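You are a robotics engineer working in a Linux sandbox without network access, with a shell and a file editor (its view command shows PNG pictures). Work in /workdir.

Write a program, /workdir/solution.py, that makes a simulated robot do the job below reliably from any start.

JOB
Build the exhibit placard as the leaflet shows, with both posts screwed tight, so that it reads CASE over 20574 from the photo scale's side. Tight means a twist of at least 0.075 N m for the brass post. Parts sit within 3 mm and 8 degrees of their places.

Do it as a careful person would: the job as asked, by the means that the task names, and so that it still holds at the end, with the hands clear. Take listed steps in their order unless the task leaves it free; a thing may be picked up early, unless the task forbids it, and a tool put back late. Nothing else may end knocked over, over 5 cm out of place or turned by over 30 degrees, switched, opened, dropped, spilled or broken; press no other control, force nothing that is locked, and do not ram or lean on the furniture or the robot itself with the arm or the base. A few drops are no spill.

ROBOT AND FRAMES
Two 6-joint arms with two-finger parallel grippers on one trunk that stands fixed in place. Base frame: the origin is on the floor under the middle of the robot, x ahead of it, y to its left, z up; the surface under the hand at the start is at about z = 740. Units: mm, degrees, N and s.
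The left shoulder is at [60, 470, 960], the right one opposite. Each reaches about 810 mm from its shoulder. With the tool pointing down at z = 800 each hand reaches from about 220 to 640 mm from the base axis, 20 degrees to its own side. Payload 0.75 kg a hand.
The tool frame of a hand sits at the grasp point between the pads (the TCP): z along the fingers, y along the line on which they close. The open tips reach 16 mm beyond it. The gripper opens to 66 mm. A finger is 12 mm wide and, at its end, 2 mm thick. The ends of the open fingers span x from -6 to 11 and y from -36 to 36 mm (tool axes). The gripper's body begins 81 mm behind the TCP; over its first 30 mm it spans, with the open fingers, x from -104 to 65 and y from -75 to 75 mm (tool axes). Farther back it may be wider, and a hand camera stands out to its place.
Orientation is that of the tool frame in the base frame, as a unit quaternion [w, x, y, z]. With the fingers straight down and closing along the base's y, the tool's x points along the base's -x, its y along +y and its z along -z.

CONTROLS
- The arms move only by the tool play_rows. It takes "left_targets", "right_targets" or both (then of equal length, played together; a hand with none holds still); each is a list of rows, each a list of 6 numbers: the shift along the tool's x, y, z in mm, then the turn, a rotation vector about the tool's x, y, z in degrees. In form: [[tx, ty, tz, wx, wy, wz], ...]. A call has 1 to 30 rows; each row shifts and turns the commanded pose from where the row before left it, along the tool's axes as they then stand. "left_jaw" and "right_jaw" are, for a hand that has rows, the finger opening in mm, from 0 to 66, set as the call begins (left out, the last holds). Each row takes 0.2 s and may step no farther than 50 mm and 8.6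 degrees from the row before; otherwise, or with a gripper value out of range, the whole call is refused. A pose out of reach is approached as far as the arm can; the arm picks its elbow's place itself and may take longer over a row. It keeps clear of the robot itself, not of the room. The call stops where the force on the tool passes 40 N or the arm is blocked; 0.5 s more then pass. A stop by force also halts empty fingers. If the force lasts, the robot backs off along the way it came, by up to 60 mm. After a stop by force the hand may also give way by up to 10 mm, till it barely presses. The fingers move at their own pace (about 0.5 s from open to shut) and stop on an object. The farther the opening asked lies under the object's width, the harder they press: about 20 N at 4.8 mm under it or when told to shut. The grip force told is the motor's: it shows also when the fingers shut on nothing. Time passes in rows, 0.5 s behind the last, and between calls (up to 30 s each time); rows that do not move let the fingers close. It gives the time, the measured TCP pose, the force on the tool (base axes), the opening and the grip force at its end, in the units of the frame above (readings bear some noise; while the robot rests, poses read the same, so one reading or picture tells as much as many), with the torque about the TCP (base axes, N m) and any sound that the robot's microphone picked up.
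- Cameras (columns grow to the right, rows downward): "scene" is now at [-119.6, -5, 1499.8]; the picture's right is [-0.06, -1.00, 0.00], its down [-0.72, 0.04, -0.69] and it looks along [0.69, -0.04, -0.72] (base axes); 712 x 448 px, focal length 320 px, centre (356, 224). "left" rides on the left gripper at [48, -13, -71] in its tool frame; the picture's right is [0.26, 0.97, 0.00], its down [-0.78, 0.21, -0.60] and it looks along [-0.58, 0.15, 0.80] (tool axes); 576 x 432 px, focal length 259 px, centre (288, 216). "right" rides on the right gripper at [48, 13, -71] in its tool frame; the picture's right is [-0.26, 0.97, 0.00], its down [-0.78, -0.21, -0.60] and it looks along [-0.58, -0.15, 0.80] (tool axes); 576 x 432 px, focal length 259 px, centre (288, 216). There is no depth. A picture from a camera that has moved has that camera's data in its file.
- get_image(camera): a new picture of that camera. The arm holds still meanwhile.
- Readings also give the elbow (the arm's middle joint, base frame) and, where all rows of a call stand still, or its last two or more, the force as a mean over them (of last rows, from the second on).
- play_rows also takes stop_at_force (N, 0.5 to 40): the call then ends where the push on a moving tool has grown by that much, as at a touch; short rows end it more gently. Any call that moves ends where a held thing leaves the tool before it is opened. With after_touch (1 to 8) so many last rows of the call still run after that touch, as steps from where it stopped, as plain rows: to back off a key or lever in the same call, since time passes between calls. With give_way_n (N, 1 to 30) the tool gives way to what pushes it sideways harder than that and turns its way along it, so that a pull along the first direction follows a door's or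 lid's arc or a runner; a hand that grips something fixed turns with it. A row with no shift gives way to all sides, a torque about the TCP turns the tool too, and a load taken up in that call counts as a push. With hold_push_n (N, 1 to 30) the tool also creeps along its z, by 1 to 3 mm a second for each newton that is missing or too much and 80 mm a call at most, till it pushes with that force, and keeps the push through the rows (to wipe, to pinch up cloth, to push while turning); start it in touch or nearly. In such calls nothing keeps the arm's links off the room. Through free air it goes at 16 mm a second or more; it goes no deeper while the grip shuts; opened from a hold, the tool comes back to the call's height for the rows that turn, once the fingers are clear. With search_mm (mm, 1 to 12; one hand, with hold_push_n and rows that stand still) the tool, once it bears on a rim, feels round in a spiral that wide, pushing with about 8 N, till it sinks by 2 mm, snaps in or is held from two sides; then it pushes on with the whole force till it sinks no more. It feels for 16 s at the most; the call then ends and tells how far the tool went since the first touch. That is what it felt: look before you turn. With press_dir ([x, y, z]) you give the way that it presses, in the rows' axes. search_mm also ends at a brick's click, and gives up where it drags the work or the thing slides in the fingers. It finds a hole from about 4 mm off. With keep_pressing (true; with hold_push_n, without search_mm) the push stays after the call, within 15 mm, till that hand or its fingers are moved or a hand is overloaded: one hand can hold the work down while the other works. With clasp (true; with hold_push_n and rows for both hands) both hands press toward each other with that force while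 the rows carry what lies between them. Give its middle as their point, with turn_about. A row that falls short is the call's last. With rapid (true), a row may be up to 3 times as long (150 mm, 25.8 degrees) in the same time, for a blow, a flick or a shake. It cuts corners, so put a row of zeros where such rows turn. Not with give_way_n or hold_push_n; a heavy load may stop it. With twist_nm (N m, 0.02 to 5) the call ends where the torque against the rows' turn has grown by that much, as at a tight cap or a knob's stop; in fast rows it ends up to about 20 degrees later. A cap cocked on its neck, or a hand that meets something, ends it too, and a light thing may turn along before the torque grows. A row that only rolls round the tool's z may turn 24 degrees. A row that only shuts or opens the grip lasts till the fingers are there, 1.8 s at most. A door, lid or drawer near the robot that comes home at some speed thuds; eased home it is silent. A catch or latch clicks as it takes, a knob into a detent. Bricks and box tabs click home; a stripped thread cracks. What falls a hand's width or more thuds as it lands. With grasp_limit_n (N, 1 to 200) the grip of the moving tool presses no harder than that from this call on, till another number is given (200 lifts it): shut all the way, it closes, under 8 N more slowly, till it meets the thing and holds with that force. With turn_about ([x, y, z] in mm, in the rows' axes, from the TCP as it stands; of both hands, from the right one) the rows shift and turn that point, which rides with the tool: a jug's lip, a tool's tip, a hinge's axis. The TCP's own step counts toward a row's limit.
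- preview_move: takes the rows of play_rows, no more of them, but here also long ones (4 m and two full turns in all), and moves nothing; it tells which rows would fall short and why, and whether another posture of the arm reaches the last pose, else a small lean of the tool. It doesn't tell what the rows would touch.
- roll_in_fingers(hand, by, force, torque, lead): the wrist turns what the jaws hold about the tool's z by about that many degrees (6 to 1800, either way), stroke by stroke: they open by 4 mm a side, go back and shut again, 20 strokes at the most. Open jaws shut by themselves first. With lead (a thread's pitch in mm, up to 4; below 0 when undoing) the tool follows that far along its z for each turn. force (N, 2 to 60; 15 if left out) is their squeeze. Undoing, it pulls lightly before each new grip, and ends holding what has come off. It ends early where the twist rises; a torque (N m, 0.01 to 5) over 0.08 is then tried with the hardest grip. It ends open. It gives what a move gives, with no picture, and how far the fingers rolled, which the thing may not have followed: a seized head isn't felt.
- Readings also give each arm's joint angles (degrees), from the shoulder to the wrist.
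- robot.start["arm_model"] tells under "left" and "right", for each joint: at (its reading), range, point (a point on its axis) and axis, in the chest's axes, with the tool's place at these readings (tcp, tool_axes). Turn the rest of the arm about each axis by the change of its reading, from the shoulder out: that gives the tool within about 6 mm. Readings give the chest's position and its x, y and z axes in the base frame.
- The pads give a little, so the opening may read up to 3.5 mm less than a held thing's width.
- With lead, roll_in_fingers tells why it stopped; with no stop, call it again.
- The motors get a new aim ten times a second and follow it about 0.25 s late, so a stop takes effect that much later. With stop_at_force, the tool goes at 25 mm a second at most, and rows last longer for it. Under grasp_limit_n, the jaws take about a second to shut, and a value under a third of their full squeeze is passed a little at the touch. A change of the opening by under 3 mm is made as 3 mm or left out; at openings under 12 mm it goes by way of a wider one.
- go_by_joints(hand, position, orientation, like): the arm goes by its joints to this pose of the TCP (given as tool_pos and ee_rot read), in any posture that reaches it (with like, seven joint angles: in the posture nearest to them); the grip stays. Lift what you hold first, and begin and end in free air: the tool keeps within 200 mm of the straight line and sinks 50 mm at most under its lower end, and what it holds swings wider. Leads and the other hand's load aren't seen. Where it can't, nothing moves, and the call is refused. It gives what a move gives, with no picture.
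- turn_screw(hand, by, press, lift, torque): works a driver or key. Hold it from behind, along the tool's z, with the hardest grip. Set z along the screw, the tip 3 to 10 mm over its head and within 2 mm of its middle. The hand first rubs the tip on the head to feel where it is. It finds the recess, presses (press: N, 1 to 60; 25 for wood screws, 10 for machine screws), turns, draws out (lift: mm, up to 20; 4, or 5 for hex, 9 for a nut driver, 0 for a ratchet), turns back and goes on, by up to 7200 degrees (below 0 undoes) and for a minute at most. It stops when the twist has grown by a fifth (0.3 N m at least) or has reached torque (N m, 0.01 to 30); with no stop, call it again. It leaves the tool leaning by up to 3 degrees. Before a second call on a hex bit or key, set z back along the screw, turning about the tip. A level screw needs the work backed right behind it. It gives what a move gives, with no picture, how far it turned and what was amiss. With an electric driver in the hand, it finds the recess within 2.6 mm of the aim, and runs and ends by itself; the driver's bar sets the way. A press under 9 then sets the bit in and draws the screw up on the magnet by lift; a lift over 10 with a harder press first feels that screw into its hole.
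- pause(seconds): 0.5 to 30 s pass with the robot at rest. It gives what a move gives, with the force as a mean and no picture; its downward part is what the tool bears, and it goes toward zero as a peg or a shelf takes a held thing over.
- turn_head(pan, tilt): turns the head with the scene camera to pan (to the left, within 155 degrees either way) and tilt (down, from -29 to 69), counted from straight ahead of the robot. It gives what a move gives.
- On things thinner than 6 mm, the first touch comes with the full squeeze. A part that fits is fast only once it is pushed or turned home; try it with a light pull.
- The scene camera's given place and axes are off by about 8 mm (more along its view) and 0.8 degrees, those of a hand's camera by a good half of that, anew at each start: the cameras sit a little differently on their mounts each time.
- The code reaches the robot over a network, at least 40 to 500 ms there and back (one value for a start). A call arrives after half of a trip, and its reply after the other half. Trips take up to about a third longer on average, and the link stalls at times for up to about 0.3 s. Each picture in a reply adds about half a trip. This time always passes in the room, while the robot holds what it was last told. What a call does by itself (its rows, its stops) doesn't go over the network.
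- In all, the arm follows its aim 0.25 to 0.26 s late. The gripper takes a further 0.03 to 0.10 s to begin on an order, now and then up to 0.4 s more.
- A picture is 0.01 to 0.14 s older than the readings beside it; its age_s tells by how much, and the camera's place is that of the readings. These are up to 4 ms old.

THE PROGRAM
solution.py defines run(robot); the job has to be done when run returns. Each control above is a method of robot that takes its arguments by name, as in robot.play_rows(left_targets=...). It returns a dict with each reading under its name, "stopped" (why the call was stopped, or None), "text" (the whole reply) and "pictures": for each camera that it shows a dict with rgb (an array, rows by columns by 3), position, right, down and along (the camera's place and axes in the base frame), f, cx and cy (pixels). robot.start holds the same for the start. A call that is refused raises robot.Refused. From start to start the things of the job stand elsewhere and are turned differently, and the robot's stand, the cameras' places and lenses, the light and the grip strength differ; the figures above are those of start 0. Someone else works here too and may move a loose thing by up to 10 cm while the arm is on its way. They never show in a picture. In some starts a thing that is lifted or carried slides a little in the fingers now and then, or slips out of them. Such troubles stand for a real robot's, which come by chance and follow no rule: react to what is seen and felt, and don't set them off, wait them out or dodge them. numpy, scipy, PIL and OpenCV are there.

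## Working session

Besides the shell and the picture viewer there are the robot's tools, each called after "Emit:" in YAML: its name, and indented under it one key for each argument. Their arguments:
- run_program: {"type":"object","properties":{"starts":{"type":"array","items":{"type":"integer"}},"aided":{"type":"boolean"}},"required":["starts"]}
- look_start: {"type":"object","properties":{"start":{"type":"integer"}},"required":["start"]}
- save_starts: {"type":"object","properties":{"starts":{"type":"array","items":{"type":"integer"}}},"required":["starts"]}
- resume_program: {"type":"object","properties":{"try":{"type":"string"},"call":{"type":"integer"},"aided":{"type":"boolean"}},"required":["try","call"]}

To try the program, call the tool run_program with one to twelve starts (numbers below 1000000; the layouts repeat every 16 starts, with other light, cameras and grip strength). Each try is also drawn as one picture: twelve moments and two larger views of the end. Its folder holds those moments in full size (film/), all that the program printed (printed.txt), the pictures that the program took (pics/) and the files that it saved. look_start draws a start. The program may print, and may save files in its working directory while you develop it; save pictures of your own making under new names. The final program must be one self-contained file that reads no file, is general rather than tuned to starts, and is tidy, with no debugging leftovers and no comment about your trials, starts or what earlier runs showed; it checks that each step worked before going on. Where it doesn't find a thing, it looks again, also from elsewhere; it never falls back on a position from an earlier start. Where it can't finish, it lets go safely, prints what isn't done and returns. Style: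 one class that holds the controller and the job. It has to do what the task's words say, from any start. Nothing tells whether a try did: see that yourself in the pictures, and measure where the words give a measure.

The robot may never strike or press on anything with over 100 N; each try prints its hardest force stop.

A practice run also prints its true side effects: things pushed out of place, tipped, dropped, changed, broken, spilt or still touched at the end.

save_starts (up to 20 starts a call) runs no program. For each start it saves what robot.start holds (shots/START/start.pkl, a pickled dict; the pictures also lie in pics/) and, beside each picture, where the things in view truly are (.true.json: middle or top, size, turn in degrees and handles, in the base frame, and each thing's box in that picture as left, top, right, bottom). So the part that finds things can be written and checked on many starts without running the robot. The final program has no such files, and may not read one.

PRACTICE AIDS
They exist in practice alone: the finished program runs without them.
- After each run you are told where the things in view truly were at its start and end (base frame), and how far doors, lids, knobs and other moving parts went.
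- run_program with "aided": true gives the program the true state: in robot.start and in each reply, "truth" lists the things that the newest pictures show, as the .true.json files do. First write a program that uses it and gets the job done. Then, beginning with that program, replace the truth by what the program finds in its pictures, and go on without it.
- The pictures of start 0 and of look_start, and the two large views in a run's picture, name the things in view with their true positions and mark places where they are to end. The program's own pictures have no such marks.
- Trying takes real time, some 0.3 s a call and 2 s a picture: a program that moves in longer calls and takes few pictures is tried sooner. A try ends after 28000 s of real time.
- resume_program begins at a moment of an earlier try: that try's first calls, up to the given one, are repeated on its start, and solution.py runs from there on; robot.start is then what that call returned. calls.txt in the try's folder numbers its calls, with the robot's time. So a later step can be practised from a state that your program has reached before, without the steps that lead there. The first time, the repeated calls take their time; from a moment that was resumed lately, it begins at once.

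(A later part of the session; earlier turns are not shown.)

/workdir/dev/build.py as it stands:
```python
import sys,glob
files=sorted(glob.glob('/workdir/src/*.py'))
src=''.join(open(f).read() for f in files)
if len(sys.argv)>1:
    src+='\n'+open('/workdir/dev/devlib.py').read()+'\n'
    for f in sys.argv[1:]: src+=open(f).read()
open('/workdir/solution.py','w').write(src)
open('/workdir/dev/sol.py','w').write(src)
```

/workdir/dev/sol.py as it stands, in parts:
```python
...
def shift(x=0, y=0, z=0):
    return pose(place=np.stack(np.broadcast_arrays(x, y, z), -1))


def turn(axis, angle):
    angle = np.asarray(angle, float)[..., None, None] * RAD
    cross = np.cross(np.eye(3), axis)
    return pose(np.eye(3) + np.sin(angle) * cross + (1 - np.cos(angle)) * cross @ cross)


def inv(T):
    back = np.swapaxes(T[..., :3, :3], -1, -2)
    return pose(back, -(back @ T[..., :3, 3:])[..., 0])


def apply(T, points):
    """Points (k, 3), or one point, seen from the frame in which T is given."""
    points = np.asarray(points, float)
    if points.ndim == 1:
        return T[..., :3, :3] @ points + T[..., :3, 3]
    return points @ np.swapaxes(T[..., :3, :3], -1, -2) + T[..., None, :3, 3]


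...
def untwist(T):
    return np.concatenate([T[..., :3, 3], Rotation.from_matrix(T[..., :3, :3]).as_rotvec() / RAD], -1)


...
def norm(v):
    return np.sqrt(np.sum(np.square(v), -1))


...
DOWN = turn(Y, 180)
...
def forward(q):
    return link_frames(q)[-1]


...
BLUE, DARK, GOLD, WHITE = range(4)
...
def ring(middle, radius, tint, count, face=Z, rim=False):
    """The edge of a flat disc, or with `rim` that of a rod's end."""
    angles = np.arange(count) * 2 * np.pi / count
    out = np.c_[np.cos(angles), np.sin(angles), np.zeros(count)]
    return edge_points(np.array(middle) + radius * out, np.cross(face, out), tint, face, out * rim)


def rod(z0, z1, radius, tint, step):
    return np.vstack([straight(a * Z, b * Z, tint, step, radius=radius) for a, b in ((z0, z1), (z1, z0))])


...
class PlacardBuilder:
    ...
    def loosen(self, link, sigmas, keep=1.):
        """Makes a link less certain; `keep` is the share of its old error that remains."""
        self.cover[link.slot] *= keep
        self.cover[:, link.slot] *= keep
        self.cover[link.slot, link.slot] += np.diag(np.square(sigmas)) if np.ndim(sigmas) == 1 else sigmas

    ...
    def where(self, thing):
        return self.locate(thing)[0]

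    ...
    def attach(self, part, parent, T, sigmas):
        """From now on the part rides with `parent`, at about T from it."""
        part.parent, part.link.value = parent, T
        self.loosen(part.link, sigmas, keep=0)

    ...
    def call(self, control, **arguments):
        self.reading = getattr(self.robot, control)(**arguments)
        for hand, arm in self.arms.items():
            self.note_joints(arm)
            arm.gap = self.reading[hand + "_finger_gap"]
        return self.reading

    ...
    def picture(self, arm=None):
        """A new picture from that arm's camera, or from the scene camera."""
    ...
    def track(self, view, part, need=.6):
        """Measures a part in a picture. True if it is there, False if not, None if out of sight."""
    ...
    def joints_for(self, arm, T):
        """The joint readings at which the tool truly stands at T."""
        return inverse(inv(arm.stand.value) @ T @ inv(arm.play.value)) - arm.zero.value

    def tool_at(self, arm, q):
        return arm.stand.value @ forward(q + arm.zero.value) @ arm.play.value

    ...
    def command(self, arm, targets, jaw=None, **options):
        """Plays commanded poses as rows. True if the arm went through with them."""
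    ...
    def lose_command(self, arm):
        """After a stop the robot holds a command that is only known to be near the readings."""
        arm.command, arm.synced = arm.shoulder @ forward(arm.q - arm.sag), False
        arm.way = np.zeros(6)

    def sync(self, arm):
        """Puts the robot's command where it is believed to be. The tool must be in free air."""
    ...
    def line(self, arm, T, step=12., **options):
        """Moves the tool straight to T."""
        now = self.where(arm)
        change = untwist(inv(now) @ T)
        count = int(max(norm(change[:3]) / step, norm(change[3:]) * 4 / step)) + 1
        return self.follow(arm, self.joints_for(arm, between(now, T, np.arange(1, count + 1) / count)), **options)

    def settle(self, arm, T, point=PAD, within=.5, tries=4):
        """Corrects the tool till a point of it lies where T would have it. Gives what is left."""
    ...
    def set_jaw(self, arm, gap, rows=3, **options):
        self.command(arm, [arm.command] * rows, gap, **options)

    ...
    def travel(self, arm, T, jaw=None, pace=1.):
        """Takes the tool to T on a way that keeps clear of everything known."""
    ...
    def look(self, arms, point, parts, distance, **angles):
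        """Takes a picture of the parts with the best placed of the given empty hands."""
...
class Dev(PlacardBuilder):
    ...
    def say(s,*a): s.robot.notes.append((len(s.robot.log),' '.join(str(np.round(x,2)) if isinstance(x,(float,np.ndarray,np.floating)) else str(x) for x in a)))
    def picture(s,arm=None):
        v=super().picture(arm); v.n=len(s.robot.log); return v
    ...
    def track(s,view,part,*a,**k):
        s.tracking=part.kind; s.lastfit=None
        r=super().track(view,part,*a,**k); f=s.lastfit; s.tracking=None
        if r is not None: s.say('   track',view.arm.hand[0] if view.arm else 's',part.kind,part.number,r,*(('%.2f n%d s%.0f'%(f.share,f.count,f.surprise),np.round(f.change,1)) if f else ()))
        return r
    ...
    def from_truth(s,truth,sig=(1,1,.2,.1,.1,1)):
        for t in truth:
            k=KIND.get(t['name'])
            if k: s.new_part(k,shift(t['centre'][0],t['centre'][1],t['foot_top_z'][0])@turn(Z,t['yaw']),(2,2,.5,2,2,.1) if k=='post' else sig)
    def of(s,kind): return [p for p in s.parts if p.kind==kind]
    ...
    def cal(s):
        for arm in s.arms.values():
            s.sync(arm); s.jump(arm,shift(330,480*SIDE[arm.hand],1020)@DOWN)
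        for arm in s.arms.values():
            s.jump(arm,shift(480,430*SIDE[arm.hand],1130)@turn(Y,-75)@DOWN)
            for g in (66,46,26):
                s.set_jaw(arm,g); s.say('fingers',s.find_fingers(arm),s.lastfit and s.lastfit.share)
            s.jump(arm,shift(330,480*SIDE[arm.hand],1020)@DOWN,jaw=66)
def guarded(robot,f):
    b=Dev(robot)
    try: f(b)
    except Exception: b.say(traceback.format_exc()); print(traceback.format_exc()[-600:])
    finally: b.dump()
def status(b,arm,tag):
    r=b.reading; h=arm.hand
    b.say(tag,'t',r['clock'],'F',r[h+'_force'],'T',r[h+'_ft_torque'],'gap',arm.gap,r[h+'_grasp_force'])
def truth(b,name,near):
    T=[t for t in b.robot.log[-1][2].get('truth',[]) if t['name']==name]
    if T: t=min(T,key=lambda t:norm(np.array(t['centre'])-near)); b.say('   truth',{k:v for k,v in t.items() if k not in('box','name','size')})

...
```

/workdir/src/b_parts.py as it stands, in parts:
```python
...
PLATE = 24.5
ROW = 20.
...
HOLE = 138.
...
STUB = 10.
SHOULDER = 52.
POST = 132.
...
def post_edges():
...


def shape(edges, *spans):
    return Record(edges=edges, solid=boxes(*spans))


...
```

```bash
cd /workdir; python3 - <<'E'
s=open('src/b_parts.py').read()
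a=s.index("    return np.vstack([rod(SHOULDER + 8"); b=s.index("def shape(")
s=s[:a]+'''    return np.vstack([rod(SHOULDER + 12, POST - 3, 5.7, GOLD, 3), rod(STUB, SHOULDER, 7.5, GOLD, 2.5),
                      ring((POST - 1) * Z, 4.6, GOLD, 16, rim=True), ring(STUB * Z, 7.7, GOLD, 36, -Z, rim=True)])


'''+s[b:]
open('src/b_parts.py','w').write(s)
E
cat > dev/e7.py <<'E'
def exp(b):
    b.from_truth(b.robot.start['truth']); b.cal()
    base=b.of('base')[0]; L,R=b.arms['left'],b.arms['right']
    def goto(q):
        R.command=R.shoulder@forward(q); R.synced=False; t=b.reading['clock']; b.sync(R); return R.synced
    def all_(v):
        for p in b.parts:
            if p.kind in('base','post'): b.track(v,p,.5)
    for k,(d,x) in enumerate((((260,320),0),((180,240),90))):
        v=b.look([R],apply(b.where(base),[x,0,20]),[base],d); all_(v)
    post=min(b.of('post'),key=lambda p:norm(b.where(p)[:2,3]-[60,-470]))
    for k in range(2):
        v=b.look([R],apply(b.where(post),[0,0,90]),b.of('post'),(150,200),elevation=(30,55)); all_(v)
    G=shift(z=76)@turn(Z,60)@DOWN@shift(-3)
    P=lambda:shift(*apply(b.where(post),[0,0,70]))@shift(z=-70)
    b.travel(R,P()@G@shift(z=-95),jaw=36); all_(b.picture(R))
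    b.line(R,P()@G@shift(z=-25));all_(b.picture(R))
    b.line(R,P()@G); b.say('settle',b.settle(R,P()@G,within=1.2))
    b.set_jaw(R,0,4); status(b,R,'grip'); P=P()
    b.attach(post,R,inv(G),[1.5,.3,1,.7,2,.01]); R.held=post
    b.line(R,shift(z=60)@P@G,step=8); all_(b.picture(R))
    hole=lambda:b.where(base)@shift(HOLE,ROW,PLATE)
    rel=lambda:untwist(inv(hole())@b.where(post))
    at=lambda h:b.joints_for(R,shift(*hole()[:3,3])@shift(z=h)@inv(post.link.value))
    def see():
        b.loosen(post.link,[.5,.1,.5,.2,.7,0]); v=b.picture(R); b.track(v,post,.5); b.track(v,base); b.say('rel',rel())
    b.travel(R,b.tool_at(R,at(40))); see()
    aside=np.array([1,0,0,1,0,1.]); lag=R.sag.copy()
    for mode in ('goto','row','rows'):
        ms=[]
        for it in range(5):
            goto(at(45)-lag+aside); goto(at(35)-lag); goto(at(20)-lag); p0=rel()[:3]
            if mode=='goto': goto(at(14)-lag)
            if mode=='row': b.command(R,[R.shoulder@forward(at(14)-lag)]*2)
            if mode=='rows': b.command(R,[R.shoulder@forward(at(h)-lag) for h in (18,16,14,14)])
            ms.append(np.r_[p0,rel()[:3]-p0])
        b.say(mode,np.mean(ms,0),np.std(ms,0))
    goto(at(45)-lag+aside); goto(at(35)-lag); goto(at(20)-lag); lag=lag+R.q-at(20)
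    for it in range(3):
        goto(at(30)-lag+aside); goto(at(20)-lag); ok=goto(at(4)-lag); lag=lag+R.q-at(4); b.say(ok); see()
    for h in (-1,-5,-9):
        b.say('goto',h,goto(at(h)-lag),rel()); status(b,R,'')
    see(); truth(b,'brass post',hole()[:3,3])
    for k in range(2):
        b.call('play_rows',right_targets=[[0,0,0,0,0,15.]]*8,hold_push_n=3,turn_about=[3,0,0]); status(b,R,'turn'); b.say('rel',rel())
        b.picture(R); truth(b,'brass post',hole()[:3,3])
    for k in range(3):
        b.call('roll_in_fingers',hand='right',by=1080,force=15,lead=.8); status(b,R,'roll'); b.say('rel',rel())
        b.picture(R); truth(b,'brass post',hole()[:3,3])
    b.lose_command(R); b.set_jaw(R,40); b.line(R,b.where(R)@shift(z=-90))
def run(robot): guarded(robot,exp)
E
python3 dev/build.py dev/e7.py
```

```text
(no output)
```

Emit:
run_program:
  starts: [0,12]
  aided: true

```text
start 0: the program ran to its end; ended at 364 s after 132 calls; force stops 0; side effects: none; picture: runs/013_start0/film.png
truly, at the start (base frame, mm): placard base middle [445.0, -22.0, 754.0], turned -96.0 degrees; number tile middle [310.0, 300.0, 765.0], turned 176.0 degrees; number tile middle [594.0, 287.0, 765.0], turned -42.0 degrees; number tile middle [314.0, 466.0, 765.0], turned 105.0 degrees; number tile middle [318.0, 374.0, 765.0], turned -73.0 degrees; number tile middle [330.0, 169.0, 765.0], turned -6.0 degrees; letter tile middle [443.0, 495.0, 765.0], turned 0.0 degrees; letter tile middle [634.0, 401.0, 765.0], turned 60.0 degrees; letter tile middle [659.0, 241.0, 765.0], turned 106.0 degrees; letter tile middle [632.0, 195.0, 765.0], turned -178.0 degrees; letter rail middle [303.0, -11.0, 749.0], turned -103.0 degrees; title bar middle [580.0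, -52.0, 758.0], turned -94.0 degrees; photo scale middle [366.0, -392.0, 748.0], turned 109.0 degrees; brass post middle [495.0, -272.0, 812.0], turned -105.0 degrees; brass post middle [479.0, -330.0, 812.0], turned -105.0 degrees; tile block middle [450.0, 315.0, 748.0], turned -90.0 degrees
truly, at the end (base frame, mm): placard base middle [446.0, -22.0, 754.0], turned -96.0 degrees; number tile middle [310.0, 300.0, 765.0], turned 176.0 degrees; number tile middle [594.0, 287.0, 765.0], turned -42.0 degrees; number tile middle [314.0, 466.0, 765.0], turned 105.0 degrees; number tile middle [318.0, 374.0, 765.0], turned -73.0 degrees; number tile middle [330.0, 169.0, 765.0], turned -6.0 degrees; letter tile middle [443.0, 495.0, 765.0], turned 0.0 degrees; letter tile middle [634.0, 401.0, 765.0], turned 60.0 degrees; letter tile middle [659.0, 241.0, 765.0], turned 106.0 degrees; letter tile middle [632.0, 195.0, 765.0], turned -178.0 degrees; letter rail middle [303.0, -11.0, 749.0], turned -103.0 degrees; title bar middle [580.0, -52.0, 758.0], turned -94.0 degrees; photo scale middle [366.0, -392.0, 748.0], turned 109.0 degrees; brass post middle [495.0, -274.0, 812.0], turned -107.0 degrees; brass post middle [450.0, -161.0, 824.0], turned 75.0 degrees; post block middle [486.0, -302.0, 758.0], turned -107.0 degrees

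start 12: the program ran to its end; ended at 191 s after 130 calls; force stops 0; side effects: none; picture: runs/013_start12/film.png
truly, at the start (base frame, mm): placard base middle [438.0, -40.0, 754.0], turned -89.0 degrees; number tile middle [584.0, 238.0, 765.0], turned -61.0 degrees; number tile middle [432.0, 467.0, 765.0], turned -14.0 degrees; number tile middle [334.0, 225.0, 765.0], turned -41.0 degrees; number tile middle [279.0, 98.0, 765.0], turned -164.0 degrees; number tile middle [327.0, 310.0, 765.0], turned 175.0 degrees; letter tile middle [530.0, 395.0, 765.0], turned -72.0 degrees; letter tile middle [274.0, 285.0, 765.0], turned -80.0 degrees; letter tile middle [327.0, 350.0, 765.0], turned -16.0 degrees; letter tile middle [449.0, 417.0, 765.0], turned -157.0 degrees; letter rail middle [341.0, -33.0, 749.0], turned -89.0 degrees; title bar middle [559.0, -68.0, 758.0], turned -82.0 degrees; photo scale middle [323.0, -327.0, 748.0], turned -65.0 degrees; brass post middle [454.0, -302.0, 812.0], turned -91.0 degrees; brass post middle [453.0, -362.0, 812.0], turned -91.0 degrees; tile block middle [450.0, 265.0, 748.0], turned -90.0 degrees
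truly, at the end (base frame, mm): placard base middle [438.0, -40.0, 754.0], turned -89.0 degrees; number tile middle [584.0, 238.0, 765.0], turned -61.0 degrees; number tile middle [432.0, 467.0, 765.0], turned -14.0 degrees; number tile middle [334.0, 225.0, 765.0], turned -41.0 degrees; number tile middle [279.0, 98.0, 765.0], turned -164.0 degrees; number tile middle [327.0, 310.0, 765.0], turned 175.0 degrees; letter tile middle [530.0, 395.0, 765.0], turned -72.0 degrees; letter tile middle [274.0, 285.0, 765.0], turned -80.0 degrees; letter tile middle [327.0, 350.0, 765.0], turned -16.0 degrees; letter tile middle [449.0, 417.0, 765.0], turned -157.0 degrees; letter rail middle [341.0, -33.0, 749.0], turned -89.0 degrees; title bar middle [559.0, -68.0, 758.0], turned -82.0 degrees; photo scale middle [323.0, -327.0, 748.0], turned -65.0 degrees; brass post middle [456.0, -305.0, 812.0], turned -93.0 degrees; brass post middle [448.0, -260.0, 748.0], turned 126.0 degrees; post block middle [454.0, -335.0, 758.0], turned -93.0 degrees
```

```bash
cd /workdir; for s in 0 12; do echo == $s; sed -n '/grip/,$p' runs/013_start$s/notes.txt | grep -v "track r base" | cut -c1-300 | head -50; done
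```

```text
== 0
37 grip t 70.2 F [4.9, 1.5, 0.8] T [0.03, 0.0, 0.03] gap 11.2 19.5
39    track r post 14 True 0.91 n50 s5 [ 0.4 -0.6  0.1  0.8 -1.8 -0. ]
41    track r post 14 True 0.96 n53 s0 [ 0.1  0.1  0.1  0.2 -0.1  0. ]
41 rel [ 3.83  1.94 39.48 -0.28 -0.27 95.62]
61 goto [-6.21  1.68 30.67 -0.16  0.38 -6.01] [0.44 0.34 0.45 0.44 0.23 0.57]
81 row [-6.1   1.76 30.42 -0.03  0.18 -5.98] [0.28 0.2  0.84 0.54 0.44 0.1 ]
101 rows [-5.8   1.95 30.57  0.05  0.42 -6.06] [0.37 0.4  0.33 0.34 0.38 0.64]
107 True
108    track r post 14 True 0.89 n48 s0 [-0.2  0.  -0.   0.1  0.2  0. ]
108 rel [ 0.93  1.37  3.26 -0.17  0.35 95.91]
111 True
112    track r post 14 True 0.89 n48 s0 [-0.   0.1  0.   0.1 -0.   0. ]
112 rel [ 0.39  0.12  4.36 -0.11  0.15 96.12]
115 True
116    track r post 14 True 0.87 n47 s0 [ 0.   0.   0.1  0.  -0.   0. ]
116 rel [-0.64 -1.17  4.06 -0.06  0.4  96.23]
117 goto -1 True [ 0.42  0.46 -2.18 -0.22 -0.03 96.38]
117  t 140.5 F [0.2, 1.8, -0.6] T [0.05, 0.08, -0.03] gap 11.5 20.5
118 goto -5 True [ 2.09 -0.15 -3.57 -0.48 -0.14 96.42]
118  t 141.3 F [-2.4, -1.4, 7.6] T [-0.03, 0.04, 0.02] gap 11.5 20.3
119 goto -9 True [ 1.95 -0.11 -3.68 -0.44 -0.16 96.36]
119  t 142.0 F [-3.8, -2.8, 12.0] T [-0.11, 0.18, 0.02] gap 11.2 19.8
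120    track r post 14 True 0.62 n34 s1 [ 0.1  0.   0.4 -0.1  0.1 -0. ]
120 rel [ 2.8  -0.73 -3.09 -0.82 -0.06 96.34]
120    truth {'centre': [451.0, -161.0, 826.0], 'yaw': -109.0, 'tilt': 0, 'foot_top_z': [760.0, 892.0]}
121 turn t 144.4 F [2.2, 1.1, 4.9] T [-0.03, -0.06, 0.09] gap 11.5 19.7
121 rel [  3.27  -2.02  -3.68  -0.99  -4.54 -22.95]
122    truth {'centre': [451.0, -161.0, 826.0], 'yaw': 131.0, 'tilt': 0, 'foot_top_z': [760.0, 892.0]}
123    <play_rows> right hand out of reach, approached as far as the arm can: row 6 (row 6: joint 6 at its end (1 is at the shoulder); short by 1.0 mm and 12.0 degrees)
123 turn t 146.3 F [1.6, 2.0, 2.9] T [-0.12, 0.11, 0.12] gap 11.2 20.2
123 rel [   2.21   -2.63   -4.02   -0.51   -5.79 -100.64]
124    truth {'centre': [451.0, -161.0, 826.0], 'yaw': 53.0, 'tilt': 0, 'foot_top_z': [760.0, 892.0]}
125    <roll_in_fingers> fingers rolled: 111.0 | strokes: 4 | stopped: it turns too hard, or the strokes slip, at about 0.10 N m
125 roll t 191.6 F [-2.7, -1.9, -0.5] T [-0.02, -0.08, -0.06] gap 66.1 0.0
125 rel [ -0.34  -3.44 -11.64  -0.86  -5.17 -51.78]
126    truth {'centre': [450.0, -161.0, 825.0], 'yaw': -96.0, 'tilt': 0, 'foot_top_z': [759.0, 891.0]}
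127    <roll_in_fingers> fingers rolled: 442.0 | strokes: 4
127 roll t 294.5 F [1.2, 1.8, -0.8] T [0.02, -0.09, 0.01] gap 65.8 0.1
127 rel [  1.63  -1.05 -22.9   -1.71  -5.64 -81.9 ]
128    truth {'centre': [451.0, -161.0, 824.0], 'yaw': 141.0, 'tilt': 0, 'foot_top_z': [758.0, 890.0]}
129    <roll_in_fingers> fingers rolled: 65.0 | strokes: 3
129 roll t 360.4 F [-1.7, -1.0, 0.6] T [0.01, -0.04, 0.06] gap 65.8 0.1
129 rel [   1.25    1.09  -23.05   -2.57   -6.07 -102.87]
130    truth {'centre': [450.0, -161.0, 824.0], 'yaw': 75.0, 'tilt': 0, 'foot_top_z': [758.0, 890.0]}
132 cpu 4.87 clock 364.2
== 12
35 grip t 70.2 F [-0.7, -0.4, 2.6] T [0.04, -0.12, 0.01] gap 11.2 24.2
37    track r post 13 True 0.95 n21 s7 [-2.6  0.3  0.7  0.2  0.6  0.1]
37    track r post 14 True 0.93 n57 s4 [ 0.3 -0.7 -0.3  0.2 -1.1 -0. ]
39    track r post 14 True 0.97 n59 s0 [-0.1 -0.  -0.1 -0.   0.1 -0. ]
39 rel [ 0.55  0.44 41.74 -0.33 -0.08 89.33]
59 goto [-4.1   2.08 27.49 -0.09  0.33 -6.1 ] [0.52 0.16 0.18 0.36 0.18 0.24]
79 row [-4.1   2.06 27.3   0.04  0.01 -6.27] [0.78 0.4  0.27 0.19 0.3  0.49]
99 rows [-4.24  2.08 27.41  0.09  0.08 -6.33] [0.59 0.26 0.22 0.13 0.33 0.4 ]
105 True
106    track r post 14 True 0.92 n54 s0 [-0.2 -0.  -0.   0.   0.3 -0. ]
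106 rel [ 1.13  0.35  3.91 -0.39 -0.02 89.57]
109 True
110    track r post 14 True 0.92 n56 s0 [-0.1 -0.  -0.1 -0.1  0.1 -0. ]
110 rel [ 0.66  0.42  3.98 -0.28 -0.14 89.48]
113 True
114    track r post 14 True 0.90 n55 s0 [-0.1 -0.  -0.1 -0.1  0.1 -0. ]
114 rel [-0.17 -0.72  4.16 -0.2   0.14 89.63]
115 goto -1 True [ 0.87  0.27  1.04 -0.22 -0.27 89.82]
115  t 154.0 F [-1.7, -1.0, 4.8] T [-0.03, 0.23, 0.03] gap 11.2 23.7
116 goto -5 True [-0.55  1.75  0.82  0.22 -0.35 89.77]
116  t 154.9 F [-1.4, -1.0, 8.4] T [-0.06, 0.21, 0.02] gap 11.2 23.8
117 goto -9 True [-2.85  3.37  0.57  0.83 -0.44 89.86]
117  t 155.8 F [-1.8, 0.4, 11.2] T [-0.03, 0.23, -0.02] gap 11.2 24.0
118    track r post 14 True 0.61 n38 s1 [ 0.3 -0.1  0.   0.   0.1 -0. ]
118 rel [-3.17  3.51  0.71  0.78 -0.26 89.89]
118    truth {'centre': [463.0, -172.0, 830.0], 'yaw': -89.0, 'tilt': 4, 'foot_top_z': [763.0, 897.0]}
119 turn t 158.6 F [2.8, 2.1, 4.7] T [0.12, -0.06, 0.04] gap 11.2 23.7
119 rel [ -2.91   0.96   0.28  -0.03  -0.86 -29.26]
120    truth {'centre': [462.0, -174.0, 830.0], 'yaw': 153.0, 'tilt': 3, 'foot_top_z': [764.0, 896.0]}
121    <play_rows> right hand out of reach, approached as far as the arm can: row 6 (row 6: joint 6 at its end (1 is at the shoulder); short by 0.0 mm and 7.0 degrees)
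121 turn t 160.8 F [2.9, 3.0, 4.4] T [0.0, 0.03, 0.11] gap 11.2 24.3
121 rel [  -3.45   -0.03    0.09   -0.49   -1.27 -112.28]
122    truth {'centre': [461.0, -174.0, 830.0], 'yaw': 71.0, 'tilt': 3, 'foot_top_z': [764.0, 896.0]}
123    <roll_in_fingers> fingers rolled: 0.0 | strokes: 0 | stopped: the grip shut on nothing
123 roll t 181.9 F [1.1, 1.7, 0.4] T [-0.04, -0.01, -0.05] gap 0.0 11.5
123 rel [ -5.41  -1.78  -1.73  -0.72  -0.75 -86.96]
124    truth {'centre': [448.0, -260.0, 748.0], 'yaw': 126.0, 'tilt': 91, 'foot_top_z': [736.0, 759.0]}
125    <roll_in_fingers> fingers rolled: 0.0 | strokes: 0 | stopped: the jaws are shut, and hold nothing
125 roll t 184.4 F [0.4, 1.4, -0.5] T [-0.02, -0.01, -0.06] gap 0.0 11.4
125 rel [ -5.17  -2.06  -2.03  -0.74  -0.82 -86.96]
126    truth {'centre': [448.0, -260.0, 748.0], 'yaw': 126.0, 'tilt': 91, 'foot_top_z': [736.0, 759.0]}
127    <roll_in_fingers> fingers rolled: 0.0 | strokes: 0 | stopped: the jaws are shut, and hold nothing
127 roll t 186.9 F [0.9, 1.8, 0.5] T [-0.02, 0.02, -0.04] gap 0.0 12.2
127 rel [ -4.95  -2.19  -2.23  -0.74  -0.87 -86.97]
128    truth {'centre': [448.0, -260.0, 748.0], 'yaw': 126.0, 'tilt': 91, 'foot_top_z': [736.0, 759.0]}
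130 cpu 5.08 clock 191.2
```

```bash
cd /workdir && ls -la . src dev && wc -l src/* dev/*.py && cat src/a_head.py
```

```text
.:
total 84
drwxr-xr-x  9 agent agent  4096 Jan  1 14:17 .
drwxr-xr-x 22 root  root   4096 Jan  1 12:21 ..
drwxr-xr-x  2 agent agent  4096 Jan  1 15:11 dev
drwxr-xr-x  2 agent agent  4096 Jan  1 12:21 pics
drwxr-xr-x 22 agent agent  4096 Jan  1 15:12 runs
drwxr-xr-x 18 agent agent  4096 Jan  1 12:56 shots
-rw-r--r--  1 agent agent 48200 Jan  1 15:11 solution.py
drwxr-xr-x  2 agent agent  4096 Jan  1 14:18 src
drwxr-xr-x  3 agent agent  4096 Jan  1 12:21 start0
drwxr-xr-x  2 agent agent  4096 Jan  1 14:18 v

dev:
total 26632
drwxr-xr-x 2 agent agent     4096 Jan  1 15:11 .
drwxr-xr-x 9 agent agent     4096 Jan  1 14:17 ..
-rw-r--r-- 1 agent agent      384 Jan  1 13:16 a3.py
-rw-r--r-- 1 agent agent     3185 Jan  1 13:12 base1.py
-rw-r--r-- 1 agent agent     1862 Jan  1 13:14 base2.py
-rw-r--r-- 1 agent agent      315 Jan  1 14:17 build.py
-rw-r--r-- 1 agent agent     1232 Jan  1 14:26 crop.py
-rw-r--r-- 1 agent agent     3899 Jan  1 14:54 devlib.py
-rw-r--r-- 1 agent agent     1497 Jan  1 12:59 e1.py
-rw-r--r-- 1 agent agent     1531 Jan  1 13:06 e2.py
-rw-r--r-- 1 agent agent      833 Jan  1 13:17 e3.py
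-rw-r--r-- 1 agent agent     1302 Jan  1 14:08 e4.py
-rw-r--r-- 1 agent agent     2157 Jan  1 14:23 e5.py
-rw-r--r-- 1 agent agent     1377 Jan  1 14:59 e6.py
-rw-r--r-- 1 agent agent     2888 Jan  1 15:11 e7.py
-rw-r--r-- 1 agent agent     1073 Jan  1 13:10 fing0.py
-rw-r--r-- 1 agent agent     2415 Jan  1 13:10 fing1.py
-rw-r--r-- 1 agent agent 13488448 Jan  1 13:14 fits1.pkl
-rw-r--r-- 1 agent agent 13426987 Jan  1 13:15 fits2.pkl
-rw-r--r-- 1 agent agent   166651 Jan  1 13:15 kin.pkl
-rw-r--r-- 1 agent agent      780 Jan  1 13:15 kin1.py
-rw-r--r-- 1 agent agent     3225 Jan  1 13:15 kin2.py
-rw-r--r-- 1 agent agent     2993 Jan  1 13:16 kin3.py
-rw-r--r-- 1 agent agent     1052 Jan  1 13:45 lay.py
-rw-r--r-- 1 agent agent        1 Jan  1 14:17 none.py
-rw-r--r-- 1 agent agent     1763 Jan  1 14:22 rectfit.py
-rw-r--r-- 1 agent agent      963 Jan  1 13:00 sheet.py
-rw-r--r-- 1 agent agent     1364 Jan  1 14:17 show.py
-rw-r--r-- 1 agent agent    48200 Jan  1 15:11 sol.py
-rw-r--r-- 1 agent agent     1059 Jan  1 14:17 t1.py
-rw-r--r-- 1 agent agent      427 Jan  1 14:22 t2.py
-rw-r--r-- 1 agent agent     1190 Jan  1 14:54 t3.py
-rw-r--r-- 1 agent agent     2000 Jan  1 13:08 util.py
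-rw-r--r-- 1 agent agent     5598 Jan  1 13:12 vis0.py
-rw-r--r-- 1 agent agent     3798 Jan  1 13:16 xlib.py

src:
total 56
drwxr-xr-x 2 agent agent  4096 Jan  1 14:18 .
drwxr-xr-x 9 agent agent  4096 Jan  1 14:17 ..
-rw-r--r-- 1 agent agent 10798 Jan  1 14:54 a_head.py
-rw-r--r-- 1 agent agent  2457 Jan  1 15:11 b_parts.py
-rw-r--r-- 1 agent agent  7366 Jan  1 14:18 c_pictures.py
-rw-r--r-- 1 agent agent 10482 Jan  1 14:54 d_state.py
-rw-r--r-- 1 agent agent  4080 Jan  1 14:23 e_motion.py
-rw-r--r-- 1 agent agent  6228 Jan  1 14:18 f_travel.py
   272 src/a_head.py
    64 src/b_parts.py
   139 src/c_pictures.py
   207 src/d_state.py
    84 src/e_motion.py
   108 src/f_travel.py
     7 dev/a3.py
    55 dev/base1.py
    32 dev/base2.py
     8 dev/build.py
    16 dev/crop.py
    63 dev/devlib.py
    24 dev/e1.py
    31 dev/e2.py
    19 dev/e3.py
    29 dev/e4.py
    36 dev/e5.py
    22 dev/e6.py
    51 dev/e7.py
    24 dev/fing0.py
    51 dev/fing1.py
    15 dev/kin1.py
    54 dev/kin2.py
    45 dev/kin3.py
    14 dev/lay.py
     1 dev/none.py
    27 dev/rectfit.py
    16 dev/sheet.py
    16 dev/show.py
   990 dev/sol.py
    18 dev/t1.py
    11 dev/t2.py
    18 dev/t3.py
    40 dev/util.py
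   101 dev/vis0.py
    75 dev/xlib.py
  2783 total
"""Builds the exhibit placard with two arms, in the order of the leaflet.

Lengths are in mm and angles in degrees. A pose is a 4x4 matrix, and most helpers also take
stacks of poses. A part's frame sits in the middle of its foot, with x along it, z up and its
front toward -y.
"""
import itertools
from types import SimpleNamespace as Record

import cv2
import numpy as np
from scipy.spatial.transform import Rotation

X, Y, Z = np.eye(3)
RAD = np.pi / 180


# ---------------------------------------------------------------- poses and boxes

def pose(rotation=np.eye(3), place=(0, 0, 0)):
    rotation, place = np.asarray(rotation, float), np.asarray(place, float)
    T = np.zeros(np.broadcast_shapes(rotation.shape[:-2], place.shape[:-1]) + (4, 4))
    T[..., :3, :3], T[..., :3, 3], T[..., 3, 3] = rotation, place, 1
    return T


def shift(x=0, y=0, z=0):
    return pose(place=np.stack(np.broadcast_arrays(x, y, z), -1))


def turn(axis, angle):
    angle = np.asarray(angle, float)[..., None, None] * RAD
    cross = np.cross(np.eye(3), axis)
    return pose(np.eye(3) + np.sin(angle) * cross + (1 - np.cos(angle)) * cross @ cross)


def inv(T):
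    back = np.swapaxes(T[..., :3, :3], -1, -2)
    return pose(back, -(back @ T[..., :3, 3:])[..., 0])


def apply(T, points):
    """Points (k, 3), or one point, seen from the frame in which T is given."""
    points = np.asarray(points, float)
    if points.ndim == 1:
        return T[..., :3, :3] @ points + T[..., :3, 3]
    return points @ np.swapaxes(T[..., :3, :3], -1, -2) + T[..., None, :3, 3]


def twist(v):
    """The pose for a shift and a rotation vector."""
    v = np.asarray(v, float)
    return pose(Rotation.from_rotvec(v[..., 3:] * RAD).as_matrix(), v[..., :3])


def untwist(T):
    return np.concatenate([T[..., :3, 3], Rotation.from_matrix(T[..., :3, :3]).as_rotvec() / RAD], -1)


def adjoint(T):
    """Carries a small twist from the frame T into the frame in which T is given."""
    R = T[:3, :3]
    return np.block([[R, RAD * np.cross(np.eye(3), T[:3, 3]) @ R], [np.zeros((3, 3)), R]])


def between(A, B, shares):
    """Poses on the straight way from A to B."""
    return A @ twist(np.multiply.outer(shares, untwist(inv(A) @ B)))


def norm(v):
    return np.sqrt(np.sum(np.square(v), -1))


def unit(v):
    return v / (norm(v)[..., None] + 1e-9)


def heading(T):
    return np.arctan2(T[1, 0], T[0, 0]) / RAD


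def tilt(T):
    """The angle between a pose's z and the vertical."""
    return np.arccos(np.clip(T[..., 2, 2], -1, 1)) / RAD


def grid(*values):
    """All combinations of the values, as one array for each argument."""
    return [g.ravel() for g in np.meshgrid(*values, indexing="ij")]


def boxes(*spans):
    """Frames and half sizes of boxes, each given as x0, x1, y0, y1, z0, z1."""
    spans = np.array(spans, float).reshape(-1, 3, 2)
    return pose(place=spans.mean(2)), abs(spans[..., 1] - spans[..., 0]) / 2


def moved(T, solid):
    return T @ solid[0], solid[1]


def joined(solids):
    solids = list(solids) + [boxes()]
    return np.concatenate([s[0] for s in solids]), np.concatenate([s[1] for s in solids])


def clearance(frames, halves, solid, enough=40.):
    """The least gap, up to `enough`, between each set of moving boxes (n, k) and the solid."""
    least = np.full(len(frames), enough)
    for frame, half in zip(*solid):
        centres = (frames[..., :3, 3] - frame[:3, 3]) @ frame[:3, :3]
        n, k = np.nonzero(norm(np.maximum(abs(centres) - half, 0)) - norm(halves) < least[:, None])
        if not len(n):
            continue
        t, own = centres[n, k], halves[k]
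        R = frame[:3, :3].T @ frames[n, k, :3, :3]
        size = abs(R)
        gap = np.maximum((abs(t) - half - np.einsum("nij,nj->ni", size, own)).max(1),
                         (abs(np.einsum("ni,nij->nj", t, R)) - own - half @ size).max(1))
        a, b = [1, 2, 0], [2, 0, 1]
        across = (abs(t[:, b, None] * R[:, a] - t[:, a, None] * R[:, b])
                  - half[a, None] * size[:, b] - half[b, None] * size[:, a]
                  - own[:, None, a] * size[:, :, b] - own[:, None, b] * size[:, :, a])
        across = np.where(size < .99, across / np.sqrt(np.maximum(1 - R * R, .01)), -1e3)
        np.minimum.at(least, n, np.maximum(gap, across.max((1, 2))))
    return least


def hidden(eye, points, solid, margin=0.):
    """Which points have one of the solid's boxes between them and the eye."""
    back = inv(solid[0])
    start = apply(back, eye)[:, None]
    way = apply(back, points) - start
    way = np.where(abs(way) < 1e-6, 1e-6, way)
    reach = (solid[1] + margin)[:, None] * np.sign(way)
    enters, leaves = ((-reach - start) / way).max(2), ((reach - start) / way).min(2)
    return ((enters < leaves) & (enters > 0) & (enters < 1)).any(0)


# ---------------------------------------------------------------- the arms

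HANDS = ("left", "right")
SIDE = {"left": 1, "right": -1}
OTHER = {"left": "right", "right": "left"}
DOWN = turn(Y, 180)
UPPER_ARM, FOREARM, WRIST = np.hypot(59.55, 300), 300, 199.74
ELBOW_KINK = np.arctan2(59.55, 300) / RAD
LINKS = ((Z, np.eye(4)), (Y, shift(59.55, 0, 300) @ turn(Y, -90)), (Y, shift(FOREARM)),
         (X, np.eye(4)), (Y, np.eye(4)), (X, shift(WRIST) @ turn(Y, 90)))
JOINT_RANGE = np.array([[-110, -60, 29, -130, 14, -166], [110, 67.5, 150, 130, 120, 166]])
OPEN = 66
PAD = np.array([3., 0, 6])
FINGER_CORNERS = np.array([[8.47, .42, 18.06], [-1.26, .05, 16.31], [15.93, 19.55, -22], [-20.85, 5.47, -37]])
FINGER_KNUCKLE = np.array([[25, 3, -36], [31, 5, -46], [25, 24, -37], [30, 27, -46], [19, 3, -28]])
FOREARM_BOX = boxes((-20, 330, -35, 35, -35, 35))


def link_frames(q):
    """The frames that the six joints turn, then the tool's, all from the shoulder."""
    T, frames = np.eye(4), []
    for (axis, link), angle in zip(LINKS, np.moveaxis(np.asarray(q, float), -1, 0)):
        frames.append(T @ turn(axis, angle))
        T = frames[-1] @ link
    return frames + [T]


def forward(q):
    return link_frames(q)[-1]


def joint_slopes(q):
    """The twist of the tool, in its own frame, for a degree of each joint."""
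    frames = link_frames(q)
    return np.array([adjoint(inv(frames[-1]) @ frame)[:, 3:] @ axis for frame, (axis, _) in zip(frames, LINKS)]).T


def inverse(T):
    """Joint angles for a tool pose given from the shoulder; a pose too far gets a straight arm."""
    wrist = T[..., :3, 3] - WRIST * T[..., :3, 2]
    far = np.clip(norm(wrist), 60, UPPER_ARM + FOREARM - 1e-6)
    swing = np.arctan2(wrist[..., 1], wrist[..., 0]) / RAD
    bend = np.arccos((far ** 2 - UPPER_ARM ** 2 - FOREARM ** 2) / (2 * UPPER_ARM * FOREARM)) / RAD
    lift = (np.arctan2(norm(wrist[..., :2]), wrist[..., 2])
            - np.arccos((UPPER_ARM ** 2 + far ** 2 - FOREARM ** 2) / (2 * UPPER_ARM * far))) / RAD
    rest = inv(turn(Z, swing) @ turn(Y, lift + bend - 90)) @ T @ turn(Y, -90)
    return np.stack([swing, lift - ELBOW_KINK, bend + ELBOW_KINK,
                     np.arctan2(rest[..., 1, 0], -rest[..., 2, 0]) / RAD,
                     np.arccos(np.clip(rest[..., 0, 0], -1, 1)) / RAD,
                     np.arctan2(rest[..., 0, 1], rest[..., 0, 2]) / RAD], -1)


def joint_room(q):
    """How far the joints are from the nearest end of their working range."""
    return np.minimum(q - JOINT_RANGE[0], JOINT_RANGE[1] - q).min(-1)


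def finger_boxes(gap):
    steps = ((-3, 10, 5, 8, 17), (-6, 13, 10, -2, 8), (-10, 16, 15, -12, -2), (-15, 21, 22, -26, -12),
             (-24, 31, 29, -75, -26))
    return boxes(*[(x0, x1, s * gap / 2, s * (gap / 2 + thick), z0, z1)
                   for x0, x1, thick, z0, z1 in steps for s in (-1, 1)])


def palm_boxes(hand):
    s = -SIDE[hand]
    return boxes((-16, 35, -76, 76, -101, -75), (28, 68, s, 25 * s, -93, -68), (-36, 24, -24, 24, -165, -100),
                 (-109, -30, -26, 26, -145, -101), (-42, 42, -42, 42, -235, -165))


# ---------------------------------------------------------------- edge models

# Each edge has a tint: the mix of log colours that is larger inside it than outside.
BLUE, DARK, GOLD, WHITE = range(4)
TINTS = np.array([[-.8, 0, .8], [-.3, -.3, -.3], [0, 1, -1], [0, 0, .8]], np.float32)


def edge_points(points, along, tint, face=(0, 0, 0), next_face=(0, 0, 0), radius=0.):
    """Rows of point, direction, the two faces' normals, tint and rounding.

    An edge shows where just one of its faces is turned to the eye; one without faces always shows.
    """
    columns = [np.broadcast_to(c, points.shape) for c in (points, along, face, next_face)]
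    return np.c_[np.hstack(columns), np.full(len(points), tint), np.full(len(points), radius)]


def straight(a, b, tint, step, face=(0, 0, 0), next_face=(0, 0, 0), radius=0.):
    a, b = np.array(a, float), np.array(b, float)
    count = max(2, int(norm(b - a) / step))
    shares = (np.arange(count)[:, None] + 1) / (count + 1)
    return edge_points(a + shares * (b - a), unit(b - a), tint, face, next_face, radius)


def outline(span, tint, step, radius=0.):
    """The edges of a box with rounded corners, as seen against what lies behind it."""
    (frame,), (half,) = boxes(span)
    half, rows = half - radius, []
    for i, j in ((0, 1), (1, 2), (2, 0)):
        for u, v in itertools.product((-1, 1), repeat=2):
            face, next_face = u * np.eye(3)[i], v * np.eye(3)[j]
            middle, reach = frame[:3, 3] + (face + next_face) * half, np.cross(face, next_face) * half
            rows.append(straight(middle - reach, middle + reach, tint, step, face, next_face, radius))
    return np.vstack(rows)


def patch(middle, u, v, tint, step):
    """The edges of a flat rectangle with half sides u and v, which faces along u x v."""
    corners = [np.array(middle, float) + s * u + t * v for s, t in ((-1, -1), (1, -1), (1, 1), (-1, 1))]
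    return np.vstack([straight(corners[i - 1], corners[i], tint, step, unit(np.cross(u, v))) for i in range(4)])


def ring(middle, radius, tint, count, face=Z, rim=False):
    """The edge of a flat disc, or with `rim` that of a rod's end."""
    angles = np.arange(count) * 2 * np.pi / count
    out = np.c_[np.cos(angles), np.sin(angles), np.zeros(count)]
    return edge_points(np.array(middle) + radius * out, np.cross(face, out), tint, face, out * rim)


def rod(z0, z1, radius, tint, step):
    return np.vstack([straight(a * Z, b * Z, tint, step, radius=radius) for a, b in ((z0, z1), (z1, z0))])


def finger_edges(gap):
    rows = []
    for side in (-1, 1):
        tip, heel, outer, inner = (FINGER_CORNERS + Y * gap / 2) * [1, side, 1]
        for a, b in ((tip + .6 * (outer - tip), tip), (.8 * tip + .2 * heel, .25 * tip + .75 * heel),
                     (heel, heel + .9 * (inner - heel))):
            rows.append(straight(*(a, b)[::side], DARK, 1.))
    return np.vstack(rows)
```

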